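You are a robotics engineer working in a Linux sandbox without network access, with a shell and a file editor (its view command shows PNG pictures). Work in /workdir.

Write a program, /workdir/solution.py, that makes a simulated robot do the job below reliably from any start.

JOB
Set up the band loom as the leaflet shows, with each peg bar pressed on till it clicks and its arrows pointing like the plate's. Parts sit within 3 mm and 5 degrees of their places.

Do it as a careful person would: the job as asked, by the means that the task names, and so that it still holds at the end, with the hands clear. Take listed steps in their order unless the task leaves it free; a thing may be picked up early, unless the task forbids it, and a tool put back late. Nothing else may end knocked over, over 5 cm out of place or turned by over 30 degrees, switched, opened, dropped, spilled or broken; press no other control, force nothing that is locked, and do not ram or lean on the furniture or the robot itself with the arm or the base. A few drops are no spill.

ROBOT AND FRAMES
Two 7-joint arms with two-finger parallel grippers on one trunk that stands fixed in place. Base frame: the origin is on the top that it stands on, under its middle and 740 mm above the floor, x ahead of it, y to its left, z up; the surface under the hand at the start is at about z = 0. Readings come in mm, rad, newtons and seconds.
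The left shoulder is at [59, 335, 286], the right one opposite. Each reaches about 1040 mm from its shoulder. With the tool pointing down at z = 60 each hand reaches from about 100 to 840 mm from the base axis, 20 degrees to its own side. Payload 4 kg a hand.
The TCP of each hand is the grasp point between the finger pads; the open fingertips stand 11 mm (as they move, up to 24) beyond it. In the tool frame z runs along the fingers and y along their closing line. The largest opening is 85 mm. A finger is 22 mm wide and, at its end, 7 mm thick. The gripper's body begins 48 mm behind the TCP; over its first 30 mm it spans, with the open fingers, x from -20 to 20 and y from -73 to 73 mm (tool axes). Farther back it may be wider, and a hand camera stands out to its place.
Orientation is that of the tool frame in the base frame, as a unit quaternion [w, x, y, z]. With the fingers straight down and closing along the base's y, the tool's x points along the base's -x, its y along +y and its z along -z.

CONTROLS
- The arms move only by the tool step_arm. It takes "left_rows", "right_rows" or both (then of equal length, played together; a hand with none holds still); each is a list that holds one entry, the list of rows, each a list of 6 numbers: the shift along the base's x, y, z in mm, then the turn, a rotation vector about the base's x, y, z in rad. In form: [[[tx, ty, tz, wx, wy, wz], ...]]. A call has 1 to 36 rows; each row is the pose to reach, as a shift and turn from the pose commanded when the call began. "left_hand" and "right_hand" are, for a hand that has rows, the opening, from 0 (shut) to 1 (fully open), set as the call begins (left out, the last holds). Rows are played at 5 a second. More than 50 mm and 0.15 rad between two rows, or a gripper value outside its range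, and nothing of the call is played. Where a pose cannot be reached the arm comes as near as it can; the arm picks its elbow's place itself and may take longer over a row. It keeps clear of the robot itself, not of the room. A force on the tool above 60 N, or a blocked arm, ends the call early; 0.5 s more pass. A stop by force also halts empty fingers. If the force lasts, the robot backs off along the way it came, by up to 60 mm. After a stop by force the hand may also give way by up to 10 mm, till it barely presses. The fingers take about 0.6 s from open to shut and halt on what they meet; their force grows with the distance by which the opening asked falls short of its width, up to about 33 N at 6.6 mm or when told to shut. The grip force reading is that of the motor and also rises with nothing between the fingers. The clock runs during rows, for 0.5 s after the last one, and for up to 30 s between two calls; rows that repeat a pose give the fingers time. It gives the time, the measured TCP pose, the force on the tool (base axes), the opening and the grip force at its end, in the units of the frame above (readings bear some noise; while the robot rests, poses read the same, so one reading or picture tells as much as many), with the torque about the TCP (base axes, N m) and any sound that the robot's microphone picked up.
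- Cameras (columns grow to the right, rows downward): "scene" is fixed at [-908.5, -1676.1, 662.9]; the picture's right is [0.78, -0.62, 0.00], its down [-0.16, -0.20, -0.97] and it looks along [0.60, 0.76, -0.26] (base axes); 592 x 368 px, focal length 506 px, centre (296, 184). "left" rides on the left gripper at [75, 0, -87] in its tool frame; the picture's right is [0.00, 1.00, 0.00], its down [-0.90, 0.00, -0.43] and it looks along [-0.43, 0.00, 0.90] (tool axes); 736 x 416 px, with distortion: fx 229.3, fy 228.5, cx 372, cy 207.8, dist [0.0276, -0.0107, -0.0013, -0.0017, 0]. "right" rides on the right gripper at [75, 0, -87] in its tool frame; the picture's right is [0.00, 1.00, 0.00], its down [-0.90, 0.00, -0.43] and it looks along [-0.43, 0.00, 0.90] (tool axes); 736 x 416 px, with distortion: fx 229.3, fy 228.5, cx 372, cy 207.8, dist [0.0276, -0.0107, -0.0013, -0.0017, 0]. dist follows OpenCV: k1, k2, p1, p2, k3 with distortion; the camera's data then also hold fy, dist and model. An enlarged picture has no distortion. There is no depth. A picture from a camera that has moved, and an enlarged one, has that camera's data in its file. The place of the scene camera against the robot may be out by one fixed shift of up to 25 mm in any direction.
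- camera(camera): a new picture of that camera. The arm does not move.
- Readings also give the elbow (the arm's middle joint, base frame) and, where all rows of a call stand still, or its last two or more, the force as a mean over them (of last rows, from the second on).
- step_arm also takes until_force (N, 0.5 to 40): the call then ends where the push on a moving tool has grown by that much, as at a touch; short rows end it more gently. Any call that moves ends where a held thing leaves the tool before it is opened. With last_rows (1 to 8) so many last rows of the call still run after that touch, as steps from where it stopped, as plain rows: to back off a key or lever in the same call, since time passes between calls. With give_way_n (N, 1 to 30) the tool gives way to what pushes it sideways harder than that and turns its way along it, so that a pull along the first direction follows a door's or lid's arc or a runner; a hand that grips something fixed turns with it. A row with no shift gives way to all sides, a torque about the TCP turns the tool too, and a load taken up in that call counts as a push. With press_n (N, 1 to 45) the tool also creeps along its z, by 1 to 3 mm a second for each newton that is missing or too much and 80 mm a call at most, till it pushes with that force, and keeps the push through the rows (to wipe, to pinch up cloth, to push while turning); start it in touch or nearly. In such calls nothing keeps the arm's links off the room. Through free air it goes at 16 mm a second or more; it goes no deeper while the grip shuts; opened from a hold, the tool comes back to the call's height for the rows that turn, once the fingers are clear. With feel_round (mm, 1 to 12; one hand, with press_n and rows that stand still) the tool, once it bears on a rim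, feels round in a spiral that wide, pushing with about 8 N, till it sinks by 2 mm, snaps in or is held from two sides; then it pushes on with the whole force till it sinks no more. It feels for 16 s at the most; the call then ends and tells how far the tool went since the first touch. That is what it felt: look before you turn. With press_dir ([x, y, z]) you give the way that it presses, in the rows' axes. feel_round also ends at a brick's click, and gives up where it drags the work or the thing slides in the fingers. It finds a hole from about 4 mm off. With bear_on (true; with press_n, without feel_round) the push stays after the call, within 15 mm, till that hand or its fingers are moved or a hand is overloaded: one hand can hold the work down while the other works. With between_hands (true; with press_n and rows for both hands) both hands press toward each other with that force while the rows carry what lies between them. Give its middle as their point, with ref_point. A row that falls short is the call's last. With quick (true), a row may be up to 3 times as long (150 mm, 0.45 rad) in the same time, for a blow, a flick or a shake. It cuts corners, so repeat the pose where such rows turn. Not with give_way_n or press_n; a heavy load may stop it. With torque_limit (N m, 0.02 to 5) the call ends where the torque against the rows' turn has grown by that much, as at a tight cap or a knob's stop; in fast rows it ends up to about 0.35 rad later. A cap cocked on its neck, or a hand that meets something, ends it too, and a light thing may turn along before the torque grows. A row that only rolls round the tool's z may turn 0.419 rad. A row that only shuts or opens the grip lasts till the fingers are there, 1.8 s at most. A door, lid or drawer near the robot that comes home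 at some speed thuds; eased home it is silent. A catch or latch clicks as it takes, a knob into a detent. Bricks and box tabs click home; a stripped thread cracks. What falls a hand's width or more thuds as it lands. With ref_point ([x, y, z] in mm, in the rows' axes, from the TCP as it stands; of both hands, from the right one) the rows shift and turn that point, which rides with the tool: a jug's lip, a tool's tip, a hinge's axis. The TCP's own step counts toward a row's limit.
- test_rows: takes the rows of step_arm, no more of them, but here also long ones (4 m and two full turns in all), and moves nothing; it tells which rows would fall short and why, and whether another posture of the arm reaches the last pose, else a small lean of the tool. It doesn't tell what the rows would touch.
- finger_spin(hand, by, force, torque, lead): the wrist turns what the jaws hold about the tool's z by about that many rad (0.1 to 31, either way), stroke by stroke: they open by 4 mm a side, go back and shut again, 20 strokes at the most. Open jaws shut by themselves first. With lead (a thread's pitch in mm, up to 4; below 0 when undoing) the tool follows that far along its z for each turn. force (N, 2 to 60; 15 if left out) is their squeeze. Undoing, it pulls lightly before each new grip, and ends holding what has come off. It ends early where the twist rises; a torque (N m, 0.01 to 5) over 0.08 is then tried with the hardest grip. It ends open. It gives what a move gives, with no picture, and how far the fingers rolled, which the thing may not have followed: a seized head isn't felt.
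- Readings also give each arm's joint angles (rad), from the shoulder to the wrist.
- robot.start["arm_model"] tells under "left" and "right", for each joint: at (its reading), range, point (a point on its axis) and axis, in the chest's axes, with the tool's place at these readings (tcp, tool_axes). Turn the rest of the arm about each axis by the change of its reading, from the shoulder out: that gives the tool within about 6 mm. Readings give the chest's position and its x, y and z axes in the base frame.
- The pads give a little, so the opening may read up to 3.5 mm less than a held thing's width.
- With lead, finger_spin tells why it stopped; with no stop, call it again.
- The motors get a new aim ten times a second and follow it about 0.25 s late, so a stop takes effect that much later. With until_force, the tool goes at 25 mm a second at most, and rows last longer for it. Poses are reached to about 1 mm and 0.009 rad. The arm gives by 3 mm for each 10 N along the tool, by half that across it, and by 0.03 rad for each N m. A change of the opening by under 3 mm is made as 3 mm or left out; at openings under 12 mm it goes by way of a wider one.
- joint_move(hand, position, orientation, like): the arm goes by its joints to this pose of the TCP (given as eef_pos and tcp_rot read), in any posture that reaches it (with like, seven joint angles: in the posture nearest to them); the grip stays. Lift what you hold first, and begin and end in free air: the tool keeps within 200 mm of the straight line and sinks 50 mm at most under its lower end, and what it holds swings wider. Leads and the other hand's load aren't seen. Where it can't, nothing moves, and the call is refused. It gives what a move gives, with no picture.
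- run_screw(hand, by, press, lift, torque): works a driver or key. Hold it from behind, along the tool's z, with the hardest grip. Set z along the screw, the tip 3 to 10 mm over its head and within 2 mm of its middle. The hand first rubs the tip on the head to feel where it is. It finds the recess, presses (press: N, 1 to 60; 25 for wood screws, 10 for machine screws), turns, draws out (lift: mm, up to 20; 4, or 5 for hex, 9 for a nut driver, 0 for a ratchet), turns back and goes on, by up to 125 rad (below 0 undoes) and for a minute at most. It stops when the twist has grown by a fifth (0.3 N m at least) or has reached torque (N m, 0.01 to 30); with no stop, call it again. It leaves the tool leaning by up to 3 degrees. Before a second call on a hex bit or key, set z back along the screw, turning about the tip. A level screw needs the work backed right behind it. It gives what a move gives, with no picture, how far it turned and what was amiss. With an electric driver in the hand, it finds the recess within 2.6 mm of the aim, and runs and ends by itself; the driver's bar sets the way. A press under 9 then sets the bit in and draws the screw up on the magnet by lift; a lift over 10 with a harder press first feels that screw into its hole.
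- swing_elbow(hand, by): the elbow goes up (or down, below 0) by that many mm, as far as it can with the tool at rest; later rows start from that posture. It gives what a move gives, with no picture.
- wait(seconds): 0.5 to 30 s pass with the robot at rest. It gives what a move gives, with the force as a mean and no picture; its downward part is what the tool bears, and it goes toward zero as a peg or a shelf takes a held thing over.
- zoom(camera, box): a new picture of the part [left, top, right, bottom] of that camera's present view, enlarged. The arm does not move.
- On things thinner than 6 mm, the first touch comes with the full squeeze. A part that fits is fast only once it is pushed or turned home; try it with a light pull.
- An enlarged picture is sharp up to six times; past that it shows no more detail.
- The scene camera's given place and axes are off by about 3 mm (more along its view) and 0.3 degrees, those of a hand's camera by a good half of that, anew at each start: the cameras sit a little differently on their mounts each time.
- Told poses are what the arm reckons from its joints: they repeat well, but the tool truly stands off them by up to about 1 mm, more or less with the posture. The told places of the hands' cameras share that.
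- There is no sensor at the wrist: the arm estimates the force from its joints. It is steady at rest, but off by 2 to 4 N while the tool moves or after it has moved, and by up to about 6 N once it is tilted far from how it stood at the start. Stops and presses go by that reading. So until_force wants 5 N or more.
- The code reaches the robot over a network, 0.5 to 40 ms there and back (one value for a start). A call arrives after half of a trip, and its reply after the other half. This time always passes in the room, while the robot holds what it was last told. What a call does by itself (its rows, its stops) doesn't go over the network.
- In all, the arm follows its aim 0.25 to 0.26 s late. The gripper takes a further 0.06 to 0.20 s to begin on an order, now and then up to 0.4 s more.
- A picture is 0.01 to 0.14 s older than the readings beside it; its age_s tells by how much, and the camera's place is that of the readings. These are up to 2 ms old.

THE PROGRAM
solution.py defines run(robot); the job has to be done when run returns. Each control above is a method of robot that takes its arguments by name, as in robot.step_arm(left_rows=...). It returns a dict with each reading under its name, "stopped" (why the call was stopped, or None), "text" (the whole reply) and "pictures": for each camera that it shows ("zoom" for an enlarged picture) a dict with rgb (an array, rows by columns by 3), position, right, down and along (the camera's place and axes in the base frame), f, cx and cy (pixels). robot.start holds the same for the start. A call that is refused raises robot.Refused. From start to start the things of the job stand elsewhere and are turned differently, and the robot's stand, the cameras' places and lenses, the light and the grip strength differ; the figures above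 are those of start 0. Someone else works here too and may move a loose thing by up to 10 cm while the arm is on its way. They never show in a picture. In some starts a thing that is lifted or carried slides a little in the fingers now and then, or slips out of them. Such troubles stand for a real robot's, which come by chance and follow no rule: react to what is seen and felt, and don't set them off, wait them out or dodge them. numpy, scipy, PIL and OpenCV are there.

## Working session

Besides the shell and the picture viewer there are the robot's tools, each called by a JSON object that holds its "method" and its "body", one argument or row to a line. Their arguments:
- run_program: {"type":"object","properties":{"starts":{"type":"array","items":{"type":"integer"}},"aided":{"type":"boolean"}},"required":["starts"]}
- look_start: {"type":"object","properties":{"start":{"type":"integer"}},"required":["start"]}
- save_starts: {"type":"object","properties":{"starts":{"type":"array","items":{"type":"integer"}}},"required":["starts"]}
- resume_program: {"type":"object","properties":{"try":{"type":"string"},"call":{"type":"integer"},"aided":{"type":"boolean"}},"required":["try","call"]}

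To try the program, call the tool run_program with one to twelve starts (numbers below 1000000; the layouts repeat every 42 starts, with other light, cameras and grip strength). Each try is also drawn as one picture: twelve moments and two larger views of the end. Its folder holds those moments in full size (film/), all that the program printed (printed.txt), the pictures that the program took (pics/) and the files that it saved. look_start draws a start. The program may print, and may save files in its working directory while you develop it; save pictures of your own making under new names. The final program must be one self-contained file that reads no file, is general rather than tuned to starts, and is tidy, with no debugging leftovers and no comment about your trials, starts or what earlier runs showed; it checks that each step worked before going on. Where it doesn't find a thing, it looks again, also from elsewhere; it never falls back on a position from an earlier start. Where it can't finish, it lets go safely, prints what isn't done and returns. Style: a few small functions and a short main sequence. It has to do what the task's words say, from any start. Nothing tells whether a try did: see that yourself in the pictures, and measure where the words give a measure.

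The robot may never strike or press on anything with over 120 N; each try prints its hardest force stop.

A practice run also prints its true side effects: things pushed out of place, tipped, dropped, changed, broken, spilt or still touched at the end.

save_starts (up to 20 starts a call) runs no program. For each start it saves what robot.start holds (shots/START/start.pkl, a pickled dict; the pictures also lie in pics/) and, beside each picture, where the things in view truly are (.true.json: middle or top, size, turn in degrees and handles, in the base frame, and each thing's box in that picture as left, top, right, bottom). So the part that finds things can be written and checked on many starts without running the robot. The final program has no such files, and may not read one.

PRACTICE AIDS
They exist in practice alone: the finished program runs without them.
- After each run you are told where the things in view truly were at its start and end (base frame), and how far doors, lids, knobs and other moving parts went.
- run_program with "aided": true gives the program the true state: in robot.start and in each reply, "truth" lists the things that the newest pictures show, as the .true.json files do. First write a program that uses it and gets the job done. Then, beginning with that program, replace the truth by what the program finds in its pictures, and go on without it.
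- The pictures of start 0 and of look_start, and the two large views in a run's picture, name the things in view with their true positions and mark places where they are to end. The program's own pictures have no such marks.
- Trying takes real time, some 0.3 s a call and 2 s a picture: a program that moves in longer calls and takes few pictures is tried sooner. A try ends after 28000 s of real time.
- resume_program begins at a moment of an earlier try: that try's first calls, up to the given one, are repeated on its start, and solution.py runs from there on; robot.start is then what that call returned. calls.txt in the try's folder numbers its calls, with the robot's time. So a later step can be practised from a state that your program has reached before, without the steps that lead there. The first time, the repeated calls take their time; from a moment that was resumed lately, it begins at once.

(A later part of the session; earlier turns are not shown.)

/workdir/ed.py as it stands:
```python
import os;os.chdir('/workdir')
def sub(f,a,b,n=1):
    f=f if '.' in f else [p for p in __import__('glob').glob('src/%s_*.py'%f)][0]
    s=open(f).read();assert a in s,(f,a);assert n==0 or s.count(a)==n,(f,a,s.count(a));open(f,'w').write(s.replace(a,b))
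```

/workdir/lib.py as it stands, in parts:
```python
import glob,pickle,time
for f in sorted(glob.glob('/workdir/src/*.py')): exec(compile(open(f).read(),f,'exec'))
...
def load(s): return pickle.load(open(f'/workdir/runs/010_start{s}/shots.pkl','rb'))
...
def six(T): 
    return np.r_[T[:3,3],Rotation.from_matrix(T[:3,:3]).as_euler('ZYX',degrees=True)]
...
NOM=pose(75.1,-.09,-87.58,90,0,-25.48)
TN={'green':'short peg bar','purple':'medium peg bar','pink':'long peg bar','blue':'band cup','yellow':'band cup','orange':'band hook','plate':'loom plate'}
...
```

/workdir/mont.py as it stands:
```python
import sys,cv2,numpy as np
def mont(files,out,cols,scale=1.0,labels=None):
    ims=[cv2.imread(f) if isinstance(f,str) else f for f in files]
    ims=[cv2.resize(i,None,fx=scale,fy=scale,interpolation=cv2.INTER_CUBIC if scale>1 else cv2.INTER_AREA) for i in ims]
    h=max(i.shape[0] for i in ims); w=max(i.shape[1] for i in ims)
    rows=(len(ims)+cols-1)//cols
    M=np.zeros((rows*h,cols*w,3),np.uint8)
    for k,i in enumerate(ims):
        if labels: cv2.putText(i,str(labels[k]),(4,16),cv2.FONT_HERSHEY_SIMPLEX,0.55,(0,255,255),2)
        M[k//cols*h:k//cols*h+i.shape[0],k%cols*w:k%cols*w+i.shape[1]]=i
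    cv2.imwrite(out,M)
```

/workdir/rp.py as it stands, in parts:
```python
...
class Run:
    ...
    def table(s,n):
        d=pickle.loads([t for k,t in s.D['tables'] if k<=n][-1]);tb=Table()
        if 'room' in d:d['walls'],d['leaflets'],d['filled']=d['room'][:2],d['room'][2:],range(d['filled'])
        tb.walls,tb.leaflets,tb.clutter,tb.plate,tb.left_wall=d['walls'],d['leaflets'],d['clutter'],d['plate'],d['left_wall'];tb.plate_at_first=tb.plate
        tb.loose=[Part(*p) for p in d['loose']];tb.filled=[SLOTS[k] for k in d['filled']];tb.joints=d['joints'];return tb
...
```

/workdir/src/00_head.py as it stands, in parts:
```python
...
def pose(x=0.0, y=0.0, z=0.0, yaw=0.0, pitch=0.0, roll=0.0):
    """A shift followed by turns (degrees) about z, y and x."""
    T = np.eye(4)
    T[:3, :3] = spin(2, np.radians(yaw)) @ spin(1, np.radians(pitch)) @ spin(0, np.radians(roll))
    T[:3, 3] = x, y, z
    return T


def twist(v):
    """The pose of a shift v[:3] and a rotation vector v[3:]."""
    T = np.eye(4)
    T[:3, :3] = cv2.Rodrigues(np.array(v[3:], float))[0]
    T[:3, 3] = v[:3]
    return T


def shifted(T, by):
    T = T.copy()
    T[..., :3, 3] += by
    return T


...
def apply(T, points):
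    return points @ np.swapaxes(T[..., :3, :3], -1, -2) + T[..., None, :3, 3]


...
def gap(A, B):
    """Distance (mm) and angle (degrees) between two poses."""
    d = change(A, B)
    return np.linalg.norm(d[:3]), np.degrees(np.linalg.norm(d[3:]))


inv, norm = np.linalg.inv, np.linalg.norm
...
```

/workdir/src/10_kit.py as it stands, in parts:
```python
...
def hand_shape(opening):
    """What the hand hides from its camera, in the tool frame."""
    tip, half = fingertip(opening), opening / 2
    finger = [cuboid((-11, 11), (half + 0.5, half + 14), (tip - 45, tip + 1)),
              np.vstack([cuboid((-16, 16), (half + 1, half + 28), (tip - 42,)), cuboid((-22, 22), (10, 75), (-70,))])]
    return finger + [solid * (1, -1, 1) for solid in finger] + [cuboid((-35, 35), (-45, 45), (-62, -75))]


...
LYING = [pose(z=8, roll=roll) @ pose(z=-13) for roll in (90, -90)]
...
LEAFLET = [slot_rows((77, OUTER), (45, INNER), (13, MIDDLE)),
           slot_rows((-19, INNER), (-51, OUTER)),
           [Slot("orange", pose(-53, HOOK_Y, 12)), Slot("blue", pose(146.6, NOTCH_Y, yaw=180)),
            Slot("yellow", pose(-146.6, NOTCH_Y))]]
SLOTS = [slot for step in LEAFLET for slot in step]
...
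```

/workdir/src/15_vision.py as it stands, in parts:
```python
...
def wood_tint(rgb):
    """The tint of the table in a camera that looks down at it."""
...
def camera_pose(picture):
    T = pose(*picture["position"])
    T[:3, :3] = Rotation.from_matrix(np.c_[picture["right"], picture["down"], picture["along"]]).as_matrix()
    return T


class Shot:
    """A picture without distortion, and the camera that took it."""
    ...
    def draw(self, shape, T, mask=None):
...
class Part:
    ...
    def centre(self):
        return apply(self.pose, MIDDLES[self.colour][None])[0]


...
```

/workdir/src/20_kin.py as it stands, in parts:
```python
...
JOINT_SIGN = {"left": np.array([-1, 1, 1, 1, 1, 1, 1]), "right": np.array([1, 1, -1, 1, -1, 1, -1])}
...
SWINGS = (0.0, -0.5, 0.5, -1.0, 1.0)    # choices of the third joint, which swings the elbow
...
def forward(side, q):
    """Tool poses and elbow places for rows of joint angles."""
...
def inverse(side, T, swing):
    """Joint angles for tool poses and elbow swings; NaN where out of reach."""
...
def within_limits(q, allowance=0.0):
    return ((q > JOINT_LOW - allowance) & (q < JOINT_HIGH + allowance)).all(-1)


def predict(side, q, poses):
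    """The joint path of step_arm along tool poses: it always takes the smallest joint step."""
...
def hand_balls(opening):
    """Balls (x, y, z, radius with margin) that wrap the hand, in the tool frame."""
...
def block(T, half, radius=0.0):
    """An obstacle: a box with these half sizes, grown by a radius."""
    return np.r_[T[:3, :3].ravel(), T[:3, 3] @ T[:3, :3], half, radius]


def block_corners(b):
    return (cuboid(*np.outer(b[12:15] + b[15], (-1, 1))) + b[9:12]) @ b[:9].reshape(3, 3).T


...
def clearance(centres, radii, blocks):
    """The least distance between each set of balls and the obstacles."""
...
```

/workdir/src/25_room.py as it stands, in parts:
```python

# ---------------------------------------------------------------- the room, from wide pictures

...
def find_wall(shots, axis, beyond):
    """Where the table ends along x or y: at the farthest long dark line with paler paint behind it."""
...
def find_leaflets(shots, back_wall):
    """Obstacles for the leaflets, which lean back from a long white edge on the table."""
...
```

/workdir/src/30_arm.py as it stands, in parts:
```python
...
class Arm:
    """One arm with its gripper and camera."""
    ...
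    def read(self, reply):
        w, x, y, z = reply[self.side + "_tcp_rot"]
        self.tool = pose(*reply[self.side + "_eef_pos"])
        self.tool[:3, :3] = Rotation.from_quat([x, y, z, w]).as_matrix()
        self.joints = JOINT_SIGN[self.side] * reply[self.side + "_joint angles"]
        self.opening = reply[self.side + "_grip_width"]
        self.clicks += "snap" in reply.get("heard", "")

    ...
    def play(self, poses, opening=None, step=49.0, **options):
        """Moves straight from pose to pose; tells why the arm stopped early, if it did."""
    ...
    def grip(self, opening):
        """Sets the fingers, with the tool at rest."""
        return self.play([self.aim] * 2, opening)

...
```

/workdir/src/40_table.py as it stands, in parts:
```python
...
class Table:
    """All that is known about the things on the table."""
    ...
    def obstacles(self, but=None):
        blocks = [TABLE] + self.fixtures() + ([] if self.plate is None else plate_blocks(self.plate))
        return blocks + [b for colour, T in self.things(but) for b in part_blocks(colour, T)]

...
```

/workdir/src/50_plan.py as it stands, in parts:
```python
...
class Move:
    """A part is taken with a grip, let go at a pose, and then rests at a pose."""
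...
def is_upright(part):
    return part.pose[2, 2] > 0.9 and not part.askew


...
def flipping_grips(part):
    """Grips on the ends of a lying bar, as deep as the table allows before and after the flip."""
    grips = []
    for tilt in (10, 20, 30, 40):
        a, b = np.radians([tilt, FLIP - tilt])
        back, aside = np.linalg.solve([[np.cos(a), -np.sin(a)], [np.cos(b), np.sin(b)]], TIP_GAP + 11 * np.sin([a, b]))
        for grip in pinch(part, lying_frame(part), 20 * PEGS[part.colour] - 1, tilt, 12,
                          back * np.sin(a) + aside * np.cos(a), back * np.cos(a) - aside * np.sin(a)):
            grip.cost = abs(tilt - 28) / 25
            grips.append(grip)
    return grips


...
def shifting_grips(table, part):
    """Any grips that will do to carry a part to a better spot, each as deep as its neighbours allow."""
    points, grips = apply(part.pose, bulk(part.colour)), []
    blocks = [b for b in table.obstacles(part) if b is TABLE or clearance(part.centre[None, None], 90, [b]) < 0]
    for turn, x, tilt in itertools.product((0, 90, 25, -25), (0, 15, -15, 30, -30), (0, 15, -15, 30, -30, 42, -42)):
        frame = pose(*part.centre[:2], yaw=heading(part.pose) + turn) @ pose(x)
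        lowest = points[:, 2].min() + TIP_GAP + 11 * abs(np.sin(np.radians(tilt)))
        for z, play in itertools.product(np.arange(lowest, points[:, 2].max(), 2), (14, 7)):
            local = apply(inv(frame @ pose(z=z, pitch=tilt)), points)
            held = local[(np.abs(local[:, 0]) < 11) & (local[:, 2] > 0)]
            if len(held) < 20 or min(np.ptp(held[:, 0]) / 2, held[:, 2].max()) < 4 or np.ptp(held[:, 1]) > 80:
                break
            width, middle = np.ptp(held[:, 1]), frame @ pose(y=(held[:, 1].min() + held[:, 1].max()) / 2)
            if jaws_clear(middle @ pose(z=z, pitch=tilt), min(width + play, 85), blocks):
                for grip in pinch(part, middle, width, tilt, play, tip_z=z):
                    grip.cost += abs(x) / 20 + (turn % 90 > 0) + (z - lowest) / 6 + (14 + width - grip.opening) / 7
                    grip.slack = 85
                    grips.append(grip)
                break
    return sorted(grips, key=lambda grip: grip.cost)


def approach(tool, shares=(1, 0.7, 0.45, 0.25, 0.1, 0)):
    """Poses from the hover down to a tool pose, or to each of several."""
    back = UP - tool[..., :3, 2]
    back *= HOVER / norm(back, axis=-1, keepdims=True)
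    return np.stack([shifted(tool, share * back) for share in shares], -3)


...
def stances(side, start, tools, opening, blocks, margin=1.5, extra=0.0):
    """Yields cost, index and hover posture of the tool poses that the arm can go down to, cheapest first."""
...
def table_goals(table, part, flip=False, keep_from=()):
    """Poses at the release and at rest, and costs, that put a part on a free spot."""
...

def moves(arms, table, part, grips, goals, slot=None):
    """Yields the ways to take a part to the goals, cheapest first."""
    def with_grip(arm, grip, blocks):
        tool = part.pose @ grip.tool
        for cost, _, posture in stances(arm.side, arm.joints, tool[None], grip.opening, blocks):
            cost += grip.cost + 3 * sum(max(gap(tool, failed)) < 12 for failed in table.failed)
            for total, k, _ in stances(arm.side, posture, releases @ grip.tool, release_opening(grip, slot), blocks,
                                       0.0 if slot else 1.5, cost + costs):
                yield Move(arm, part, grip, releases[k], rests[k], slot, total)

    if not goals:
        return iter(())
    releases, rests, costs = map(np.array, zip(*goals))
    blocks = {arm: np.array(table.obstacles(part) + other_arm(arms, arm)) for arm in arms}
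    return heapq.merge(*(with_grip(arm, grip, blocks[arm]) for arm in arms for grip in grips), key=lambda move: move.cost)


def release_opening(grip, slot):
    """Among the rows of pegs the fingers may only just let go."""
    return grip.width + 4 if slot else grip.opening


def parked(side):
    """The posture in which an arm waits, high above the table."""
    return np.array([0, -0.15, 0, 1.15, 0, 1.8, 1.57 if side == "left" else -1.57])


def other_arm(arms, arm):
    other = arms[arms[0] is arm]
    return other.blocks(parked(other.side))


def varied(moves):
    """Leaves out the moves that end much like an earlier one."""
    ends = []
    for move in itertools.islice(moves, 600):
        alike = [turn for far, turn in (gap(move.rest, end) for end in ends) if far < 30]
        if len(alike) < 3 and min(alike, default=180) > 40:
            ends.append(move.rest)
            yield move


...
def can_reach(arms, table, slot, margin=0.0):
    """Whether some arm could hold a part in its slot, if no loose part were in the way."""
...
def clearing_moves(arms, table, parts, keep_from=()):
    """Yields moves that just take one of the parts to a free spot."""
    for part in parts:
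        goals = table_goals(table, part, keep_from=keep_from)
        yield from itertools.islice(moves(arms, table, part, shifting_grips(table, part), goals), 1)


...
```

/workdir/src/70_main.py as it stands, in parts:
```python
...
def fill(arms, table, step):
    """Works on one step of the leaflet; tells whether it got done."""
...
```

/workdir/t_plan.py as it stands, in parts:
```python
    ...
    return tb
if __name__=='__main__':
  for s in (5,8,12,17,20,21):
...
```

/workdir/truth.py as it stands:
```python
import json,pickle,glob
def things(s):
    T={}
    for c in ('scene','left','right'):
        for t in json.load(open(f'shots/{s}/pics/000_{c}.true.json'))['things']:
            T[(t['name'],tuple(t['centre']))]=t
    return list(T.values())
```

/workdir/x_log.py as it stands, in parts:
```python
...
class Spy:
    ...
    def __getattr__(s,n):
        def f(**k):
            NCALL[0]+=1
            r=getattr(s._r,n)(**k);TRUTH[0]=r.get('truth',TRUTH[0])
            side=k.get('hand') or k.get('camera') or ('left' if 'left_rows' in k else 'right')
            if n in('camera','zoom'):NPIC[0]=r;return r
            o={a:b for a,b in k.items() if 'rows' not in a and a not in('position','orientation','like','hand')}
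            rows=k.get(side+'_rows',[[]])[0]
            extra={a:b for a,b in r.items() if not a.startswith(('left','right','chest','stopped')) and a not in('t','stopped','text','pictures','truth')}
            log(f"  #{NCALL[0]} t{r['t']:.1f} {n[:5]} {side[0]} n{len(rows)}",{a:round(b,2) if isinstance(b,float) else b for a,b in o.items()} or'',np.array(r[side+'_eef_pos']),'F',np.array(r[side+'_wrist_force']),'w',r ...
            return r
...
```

```bash
cd /workdir; cat > sim.py <<'E'
from rp import *
from truth import things
import sys,traceback
COL={v:k for k,v in TN.items() if k not in('blue','yellow')}
def world(s):
    if s<6:
        R=Run('017_start%d'%s);tb=R.table(R.D['tables'][0][0]);return tb
    T=things(s);tb=Table();pl=[t for t in T if 'plate' in t['name']][0]
    tb.plate=tb.plate_at_first=pose(*pl['centre'][:2],yaw=pl['yaw']);cups=sorted([t for t in T if 'cup' in t['name']],key=lambda t:t['centre'][1])
    for t in T:
        P=pose(*t['centre'][:2],yaw=t['yaw'])
        if 'bar' in t['name']:tb.loose.append(Part(COL[t['name']],P@LYING[0] if t['tilt'] else P))
        if 'hook' in t['name']:tb.loose.append(Part('orange',P@pose(-27,-1)))
    for t,c in zip(cups,('blue','yellow')):tb.loose.append(Part(c,pose(*t['centre'][:2],yaw=t['yaw']+180)@pose(-5)))
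    st=pickle.load(open(f'shots/{s}/start.pkl','rb'));shots=[]
    for side in('left','right'):
        p=st['pictures'][side];sh=Shot(p,camera_pose(p),wood_tint(p['rgb'][::-1][100:]));sh.draw(hand_shape(85),sh.camera@inv(NOM),sh.hidden);shots.append(sh)
    back=find_wall(shots,0,tb.plate[0,3]+260);tb.left_wall=np.floor((tb.plate[1,3]+575)/50)*50-5
    if not 640<back<760:back=745
    tb.walls=[block(pose(0,tb.left_wall+500),(3000,500,2000)),block(pose(back+500),(500,3000,2000))]
    tb.leaflets=[b for b in find_leaflets(shots,back) if abs(block_corners(b)[:,1].mean()-tb.plate[1,3])<200][:1]
    tb.found=len(tb.leaflets)
    if not tb.leaflets:tb.leaflets=[block(pose(back-215,tb.plate[1,3],pitch=30)@pose(100,0,135),(100,226,185))]
    tb.clutter=[block(pose(350,tb.plate[1,3]-700),(220,250,55))]
    return tb
class Fake:
    Refused=KeyError
    def __init__(s):
        s.q={k:parked(k) for k in('left','right')};s.w={'left':85,'right':85};s.t=0;s.jm=0
        s.start=dict(s.reply(),pictures=pickle.load(open('shots/0/start.pkl','rb'))['pictures'])
    def reply(s):
        r={'stopped':None}
        for k,q in s.q.items():
            T=forward(k,q[None])[0][0];x,y,z,w=Rotation.from_matrix(T[:3,:3]).as_quat()
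            r.update({k+'_eef_pos':T[:3,3],k+'_tcp_rot':[w,x,y,z],k+'_joint angles':JOINT_SIGN[k]*q,k+'_grip_width':s.w[k]})
        return r
    def step_arm(s,**o):
        k='left' if 'left_rows' in o else 'right';T=forward(k,s.q[k][None])[0][0];rows=o[k+'_rows'][0]
        P=[shifted(twist(np.r_[0,0,0,r[3:]])@shifted(T,-T[:3,3]),T[:3,3]+r[:3]) for r in map(np.array,rows)]
        s.q[k]=predict(k,s.q[k],P+P[-1:])[-1];s.t+=len(rows)/5+.5
        if (np.abs(s.q[k])>(3.05,2.2,3.05,2.53,3.05,2.04,3.05)).any():print('LIMIT',s.q[k])
        if k+'_hand' in o:s.w[k]=max(85*o[k+'_hand'],s.width)
        return s.reply()
    def joint_move(s,hand,like,**o):
        q=JOINT_SIGN[hand]*np.array(like);s.t+=np.abs(q-s.q[hand]).max()/.35+.5;s.q[hand]=q;s.jm+=1;return s.reply()
Arm.look=lambda *a,**k:None
lies_as_expected=sits_in_hand=sits_in_slot=lambda *a:True
see_plate=lambda shot,table:table.plate
def press_home(arm,goal):arm.play([goal]);return True
def reassess(arms,table):table.doubt=None
_mm=make_move
def make_move(arms,table,move):
    arms[0].robot.width=move.grip.width
    OUT.append(('D' if move.slot else 'F' if is_upright(Part('pink',move.rest)) and not is_upright(move.part) else 'S'))
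    try:_mm(arms,table,move)
    except Setback as e:OUT.append('[%s %s %s]'%(e,move.part.colour,move.part.centre[:2].round()));raise
_sp=slide_plate
def slide_plate(arms,table,slots):
    arms[0].robot.width=16;r=_sp(arms,table,slots);OUT.append('<slide %s %s>'%(r,(six(table.plate)-six(table.plate_at_first))[[0,1,3]].round()));return r
def simulate(s):
    global OUT
    OUT=[];t0=time.process_time();tb=world(s);rob=Fake();rob.width=0;arms=[Arm(rob,'left'),Arm(rob,'right')]
    have=Counter(p.colour for p in tb.loose);steps=[]
    for step in LEAFLET:
        steps.append([])
        for sl in step:
            if have[sl.colour]:have[sl.colour]-=1;steps[-1].append(sl)
    import io,contextlib
    try:
        with contextlib.redirect_stdout(io.StringIO()) as f:ok=[fill(arms,tb,st) for st in steps]
    except Exception:return '%d %s'%(s,traceback.format_exc())
    o=''.join(OUT).replace('FD','.')
    return '%d %s w%d l%s t%d jm%d cpu%d %s %s %s'%(s,'ok' if all(ok) else 'FAIL',tb.left_wall,getattr(tb,'found',''),rob.t,rob.jm,time.process_time()-t0,o[:300],[(p.colour,six(p.pose)[[0,1,3]].round().tolist()) for p in tb.loose] or '','LIMIT'*f.getvalue().count('LIMIT'))
if __name__=='__main__':
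    from multiprocessing import Pool
    L=[int(a) for a in sys.argv[1:]] or range(42)
    with Pool(min(len(L),os.cpu_count())) as P:
        for r in P.imap(simulate,L):print(r,flush=True)
E
sed -i 's/^import glob,pickle,time/import glob,pickle,time,os/' lib.py; nproc; export OMP_NUM_THREADS=1 OPENBLAS_NUM_THREADS=1; time timeout 560 python3 sim.py 2 4 17 8
```

```text
2
2 Traceback (most recent call last):
  File "/workdir/sim.py", line 70, in simulate
    with contextlib.redirect_stdout(io.StringIO()) as f:ok=[fill(arms,tb,st) for st in steps]
                                                            ~~~~^^^^^^^^^^^^
  File "/workdir/src/70_main.py", line 24, in fill
    if not advance(arms, table, slots):
           ~~~~~~~^^^^^^^^^^^^^^^^^^^^
  File "/workdir/src/70_main.py", line 10, in advance
    make_move(arms, table, move)
    ~~~~~~~~~^^^^^^^^^^^^^^^^^^^
  File "/workdir/src/60_act.py", line 337, in make_move
    if not take(arms, table, move):
           ~~~~^^^^^^^^^^^^^^^^^^^
  File "/workdir/src/60_act.py", line 228, in take
    if not (part.askew or lies_as_expected(arm, table, part)):
                          ~~~~~~~~~~~~~~~~^^^^^^^^^^^^^^^^^^
  File "/workdir/src/60_act.py", line 207, in lies_as_expected
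    if part not in table.note(arm.look(part.centre)):
                   ~~~~~~~~~~^^^^^^^^^^^^^^^^^^^^^^^
  File "/workdir/src/40_table.py", line 61, in note
    for found in find_parts(shot):
                 ~~~~~~~~~~^^^^^^
  File "/workdir/src/15_vision.py", line 249, in find_parts
    border = cv2.dilate(shot.hidden, np.ones((5, 5)))
                        ^^^^^^^^^^^
AttributeError: 'NoneType' object has no attribute 'hidden'

4 Traceback (most recent call last):
  File "/workdir/sim.py", line 70, in simulate
    with contextlib.redirect_stdout(io.StringIO()) as f:ok=[fill(arms,tb,st) for st in steps]
                                                            ~~~~^^^^^^^^^^^^
  File "/workdir/src/70_main.py", line 24, in fill
    if not advance(arms, table, slots):
           ~~~~~~~^^^^^^^^^^^^^^^^^^^^
  File "/workdir/src/70_main.py", line 10, in advance
    make_move(arms, table, move)
    ~~~~~~~~~^^^^^^^^^^^^^^^^^^^
  File "/workdir/src/60_act.py", line 337, in make_move
    if not take(arms, table, move):
           ~~~~^^^^^^^^^^^^^^^^^^^
  File "/workdir/src/60_act.py", line 228, in take
    if not (part.askew or lies_as_expected(arm, table, part)):
                          ~~~~~~~~~~~~~~~~^^^^^^^^^^^^^^^^^^
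  File "/workdir/src/60_act.py", line 207, in lies_as_expected
    if part not in table.note(arm.look(part.centre)):
                   ~~~~~~~~~~^^^^^^^^^^^^^^^^^^^^^^^
  File "/workdir/src/40_table.py", line 61, in note
    for found in find_parts(shot):
                 ~~~~~~~~~~^^^^^^
  File "/workdir/src/15_vision.py", line 249, in find_parts
    border = cv2.dilate(shot.hidden, np.ones((5, 5)))
                        ^^^^^^^^^^^
AttributeError: 'NoneType' object has no attribute 'hidden'

17 Traceback (most recent call last):
  File "/workdir/sim.py", line 70, in simulate
    with contextlib.redirect_stdout(io.StringIO()) as f:ok=[fill(arms,tb,st) for st in steps]
                                                            ~~~~^^^^^^^^^^^^
  File "/workdir/src/70_main.py", line 24, in fill
    if not advance(arms, table, slots):
           ~~~~~~~^^^^^^^^^^^^^^^^^^^^
  File "/workdir/src/70_main.py", line 10, in advance
    make_move(arms, table, move)
    ~~~~~~~~~^^^^^^^^^^^^^^^^^^^
  File "/workdir/src/60_act.py", line 337, in make_move
    if not take(arms, table, move):
           ~~~~^^^^^^^^^^^^^^^^^^^
  File "/workdir/src/60_act.py", line 228, in take
    if not (part.askew or lies_as_expected(arm, table, part)):
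                          ~~~~~~~~~~~~~~~~^^^^^^^^^^^^^^^^^^
  File "/workdir/src/60_act.py", line 207, in lies_as_expected
    if part not in table.note(arm.look(part.centre)):
                   ~~~~~~~~~~^^^^^^^^^^^^^^^^^^^^^^^
  File "/workdir/src/40_table.py", line 61, in note
    for found in find_parts(shot):
                 ~~~~~~~~~~^^^^^^
  File "/workdir/src/15_vision.py", line 249, in find_parts
    border = cv2.dilate(shot.hidden, np.ones((5, 5)))
                        ^^^^^^^^^^^
AttributeError: 'NoneType' object has no attribute 'hidden'

8 Traceback (most recent call last):
  File "/workdir/sim.py", line 70, in simulate
    with contextlib.redirect_stdout(io.StringIO()) as f:ok=[fill(arms,tb,st) for st in steps]
                                                            ~~~~^^^^^^^^^^^^
  File "/workdir/src/70_main.py", line 24, in fill
    if not advance(arms, table, slots):
           ~~~~~~~^^^^^^^^^^^^^^^^^^^^
  File "/workdir/src/70_main.py", line 10, in advance
    make_move(arms, table, move)
    ~~~~~~~~~^^^^^^^^^^^^^^^^^^^
  File "/workdir/src/60_act.py", line 337, in make_move
    if not take(arms, table, move):
           ~~~~^^^^^^^^^^^^^^^^^^^
  File "/workdir/src/60_act.py", line 228, in take
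    if not (part.askew or lies_as_expected(arm, table, part)):
                          ~~~~~~~~~~~~~~~~^^^^^^^^^^^^^^^^^^
  File "/workdir/src/60_act.py", line 207, in lies_as_expected
    if part not in table.note(arm.look(part.centre)):
                   ~~~~~~~~~~^^^^^^^^^^^^^^^^^^^^^^^
  File "/workdir/src/40_table.py", line 61, in note
    for found in find_parts(shot):
                 ~~~~~~~~~~^^^^^^
  File "/workdir/src/15_vision.py", line 249, in find_parts
    border = cv2.dilate(shot.hidden, np.ones((5, 5)))
                        ^^^^^^^^^^^
AttributeError: 'NoneType' object has no attribute 'hidden'

real	0m2.916s
user	0m3.142s
sys	0m0.542s
```

```bash
cd /workdir; python3 - <<'E'
from ed import sub
sub('sim.py','def simulate(s):','import lib\nlib.__dict__.update({k:globals()[k] for k in "lies_as_expected sits_in_hand sits_in_slot see_plate press_home reassess make_move slide_plate".split()})\ndef simulate(s):')
sub('sim.py','traceback.format_exc())','traceback.format_exc()[-400:])')
sub('lib.py','import glob,pickle,time,os','import glob,pickle,time,os\nos.environ["OMP_NUM_THREADS"]=os.environ["OPENBLAS_NUM_THREADS"]="1"')
E
time timeout 560 python3 sim.py 2 4 17 8
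```

```text
2 FAIL w645 l t645 jm7 cpu14 .........S.S.S...DDD [('green', [86.0, 417.0, -94.0])] 
4 ok w595 l t652 jm10 cpu18 ..........S.S.S..S.DDD  
17 FAIL w845 l1 t586 jm21 cpu64 .....S...S.S.S.SD<slide True [ -24.  -18. -350.]>DD [('pink', [297.0, 730.0, -120.0])] 
8 ok w645 l1 t534 jm7 cpu10 ..........S.S.SDDD  
real	1m20.439s
user	1m47.411s
sys	0m0.305s
```

```bash
cd /workdir; cat > t.py <<'E'
from sim import *
for s,xy in ((17,(297,730)),(2,(86,417))):
    tb=world(s);rob=Fake();rob.width=0;arms=[Arm(rob,'left'),Arm(rob,'right')]
    part=min(tb.loose,key=lambda p:norm(p.pose[:2,3]-xy));tb.loose=[part];print(six(part.pose),six(tb.plate))
    G=shifting_grips(tb,part);print(len(G),len(table_goals(tb,part)))
    for arm in arms:
        blocks=tb.obstacles(part)+other_arm(arms,arm);c=Counter()
        for g in G:
            tool=(part.pose@g.tool)[None];ends=inverse(arm.side,approach(tool,(1,0))[:,None],np.array(SWINGS)[:,None])[0]
            hand=hand_balls(g.opening)
            hc=(clearance(apply(approach(tool[0]),hand[:,:3]),hand[:,3],blocks)>=[8]+[1.5]*5).all()
            lim=within_limits(ends).all(1).any()
            ok=next(stances(arm.side,arm.joints,tool,g.opening,blocks),None)
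            c[bool(hc),bool(lim),ok is not None]+=1
            if hc and s==2 and arm.side=='left' and c[True,False,False]<8:print(six(tool[0]).round(),ends[0,1],ends[0,0])
        print(arm.side,c)
    for sl in SLOTS:
        if sl.colour==part.colour:print(can_reach(arms,tb,sl),end=' ')
    m=next(clearing_moves(arms,tb,[part]),None);print(m and (six(m.rest),m.cost))
E
python3 t.py
```

```text
[ 297.26  730.5     8.   -120.      0.     90.  ] [320. 277.   0. 180.   0.   0.]
242 288
left Counter({(True, True, True): 112, (False, True, False): 90, (True, False, False): 24, (False, False, False): 16})
right Counter({(True, False, False): 136, (False, False, False): 106})
True True True True (array([ 291.13,  695.58,    8.  , -120.  ,    0.  ,   90.  ]), np.float64(2.4159888902611257))
[ 86.1  416.57   8.   -94.18   0.    90.  ] [273.76  98.94  -0.   -89.89  -0.     0.  ]
118 288
[ 75. 439.  29.  86.  15. 180.] [ 1.46  0.57  0.    2.69 -0.07  0.14  0.03] [ 1.46  0.28  0.    2.6  -0.02  0.52 -0.02]
[ 71. 440.  28. 111.  15. 180.] [ 1.66  0.58  0.    2.71 -0.56  0.13  0.3 ] [ 1.67  0.27  0.    2.61 -0.14  0.51 -0.13]
[ 82. 437.  28.  61.  15. 180.] [ 1.24  0.58  0.    2.7   0.36  0.13 -0.18] [1.23 0.28 0.   2.61 0.09 0.52 0.09]
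[ 74. 414.  28. 111.  30. 180.] [ 1.75  0.7   0.    2.56 -0.24  0.41  0.06] [ 1.76  0.46  0.    2.49 -0.13  0.72 -0.05]
[ 77. 412.  28.  61.  30. 180.] [ 1.17  0.7   0.    2.55  0.13  0.42 -0.03] [1.16 0.46 0.   2.48 0.08 0.73 0.03]
left Counter({(False, False, False): 95, (False, True, False): 18, (True, False, False): 5})
right Counter({(False, False, False): 77, (False, True, False): 36, (True, False, False): 5})
True True True True True None
```

```bash
cd /workdir; python3 - <<'E'
from ed import sub
sub('50','''    for turn, x, tilt in itertools.product((0, 90, 25, -25), (0, 15, -15, 30, -30), (0, 15, -15, 30, -30, 42, -42)):''','''    for turn, x, tilt in itertools.product((0, 90, 22, -22, 45, -45), (0, 15, -15, 30, -30), (0, 15, -15, 30, -30, 42, -42)):''')
sub('50','abs(x) / 20 + (turn % 90 > 0) + (z','abs(x) / 20 + abs(turn) % 90 / 20 + (z')
sub('50','    return sorted(grips, key=lambda grip: grip.cost)\n','    return grips\n')
s=open('src/50_plan.py').read()
a=s.index('def moves(');b=s.index('def release_opening')
s=s[:a]+'''def moves(arms, table, part, grips, goals, slot=None):
    """Yields the ways to take a part to the goals, cheapest first."""
    def picks(arm, blocks):
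        for grip in grips:
            tool = part.pose @ grip.tool
            for cost, _, posture in stances(arm.side, arm.joints, tool[None], grip.opening, blocks):
                yield cost + grip.cost + 3 * sum(max(gap(tool, failed)) < 12 for failed in table.failed), grip, posture

    def ends(arm, blocks, cost, grip, posture):
        releases, rests, costs = map(np.array, zip(*goals))
        for total, k, _ in stances(arm.side, posture, releases @ grip.tool, release_opening(grip, slot), blocks,
                                   0.0 if slot else 1.5, cost + costs):
            yield Move(arm, part, grip, releases[k], rests[k], slot, total)

    ways = []
    for arm in arms if goals else ():
        blocks = np.array(table.obstacles(part) + other_arm(arms, arm))
        ways += [ends(arm, blocks, *pick) for pick in sorted(picks(arm, blocks), key=lambda pick: pick[0])[:8]]
    return heapq.merge(*ways, key=lambda move: move.cost)


'''+s[b:]
open('src/50_plan.py','w').write(s)
sub('50','itertools.islice(moves, 600)','itertools.islice(moves, 1500)')
E
(timeout 1500 python3 sim.py > v/sim.txt 2>&1 &) ; sleep 570; cat v/sim.txt
```

```text
0 ok w545 l t659 jm4 cpu13 ..........S.S....DSDD  
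1 ok w695 l t660 jm7 cpu15 ..........S.S.S..S.DDD  
2 FAIL w645 l t646 jm7 cpu13 .........S.S.S...DDD [('green', [86.0, 417.0, -94.0])] 
3 ok w450 l t637 jm5 cpu12 ..........S.S....DSDD  
4 ok w595 l t652 jm10 cpu16 ..........S.S.S..S.DDD  
5 ok w545 l t694 jm6 cpu18 .........S.S.S.S.S.S.DDD  
6 ok w545 l1 t559 jm2 cpu11 .......S.S....SDDSD  
7 ok w795 l1 t571 jm7 cpu11 ..S.....S.S....SDDD  
8 ok w645 l1 t534 jm7 cpu10 ..........S.S.SDDD  
9 ok w595 l1 t535 jm8 cpu11 ......S..S...S.DDD  
10 ok w495 l1 t506 jm2 cpu8 ...........S.DDD  
11 ok w495 l1 t541 jm8 cpu9 ........S....SDSDD  
12 FAIL w845 l1 t522 jm7 cpu67 ...........SS<slide True [ -6. -12.   0.]>DD [('purple', [384.0, 553.0, -164.0]), ('green', [200.0, 555.0, 137.0])] 
13 ok w695 l1 t538 jm14 cpu11 ......S..S...S.DDD  
14 ok w695 l1 t522 jm0 cpu9 .D.........S..SDD  
15 ok w595 l1 t534 jm10 cpu8 .......S.....DDD  
16 ok w595 l1 t569 jm13 cpu9 .......S.....SDDD  
17 FAIL w845 l1 t586 jm21 cpu58 .....S...S.S.S.SD<slide True [ -24.  -18. -350.]>DD [('pink', [297.0, 730.0, -120.0])] 
18 ok w595 l1 t561 jm8 cpu9 .......S.S....DDD  
19 ok w695 l1 t548 jm0 cpu11 .....S...S.S.S..DDD  
20 ok w495 l1 t541 jm4 cpu7 ...........S.DDD  
21 ok w445 l1 t577 jm19 cpu9 ..........S.S.DDD  
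22 ok w495 l1 t529 jm2 cpu9 .......S.S...S.DDD  
23 ok w695 l1 t566 jm1 cpu32 ...........S.SDDSSD  
24 ok w495 l1 t551 jm0 cpu14 .......S.S.S.S.S.DDD  
25 ok w545 l1 t589 jm8 cpu10 .........S.S.S.DDD  
26 ok w595 l1 t524 jm0 cpu9 ...........S.DDSD  
27 ok w645 l1 t550 jm2 cpu10 ..........S.S.DDSD  
28 ok w595 l1 t564 jm12 cpu10 .......S.....DSDSD  
29 ok w795 l1 t484 jm3 cpu7 ............DDD  
30 ok w695 l1 t571 jm16 cpu9 ..........S.S.DDD  
31 ok w595 l1 t523 jm8 cpu9 ........S...S.DDD  
32 ok w495 l1 t516 jm4 cpu7 ...........S.SDDD  
33 ok w745 l1 t572 jm2 cpu10 .........S.S.S.DDSD  
34 ok w445 l1 t538 jm13 cpu8 .........S...SDDD  
35 ok w695 l1 t527 jm4 cpu10 ......S..S....DDD  
36 FAIL w545 l1 t515 jm0 cpu14 ........S.S.S.SDDSD [('purple', [55.0, 413.0, -152.0])] 
37 FAIL w545 l1 t534 jm3 cpu15 ......S..SS.S.S.DDD [('pink', [149.0, -403.0, -72.0])] 
38 ok w495 l1 t521 jm10 cpu9 ........S...S.DDD  
39 ok w895 l1 t576 jm2 cpu10 ..S.....S....<slide True [ 6. -0.  0.]>.DDS<slide True [  6.   6. -10.]>D  
40 ok w595 l1 t591 jm5 cpu13 ......S.S.S...S.SDDD  
41 ok w595 l1 t544 jm0 cpu10 .......S....S.DDSD  
```

```bash
cd /workdir && ls && wc -l src/*.py && cat build.sh
```

```text
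__pycache__
base.py
build.sh
dev.py
ed.py
kin.py
lg
lib.py
mont.py
ortho.py
pics
rp.py
runs
shots
sim.py
solution.py
src
src_017
start0
t.py
t2.py
t_col.py
t_plan.py
truth.py
v
x_few.py
x_log.py
x_survey.py
   86 src/00_head.py
  106 src/10_kit.py
  280 src/15_vision.py
  140 src/20_kin.py
   98 src/25_room.py
  142 src/30_arm.py
   93 src/40_table.py
  285 src/50_plan.py
  372 src/60_act.py
   56 src/70_main.py
 1658 total
#!/bin/bash
cd /workdir
cat src/*.py "$@" > solution.py && python3 -m py_compile solution.py && wc -l solution.py
```

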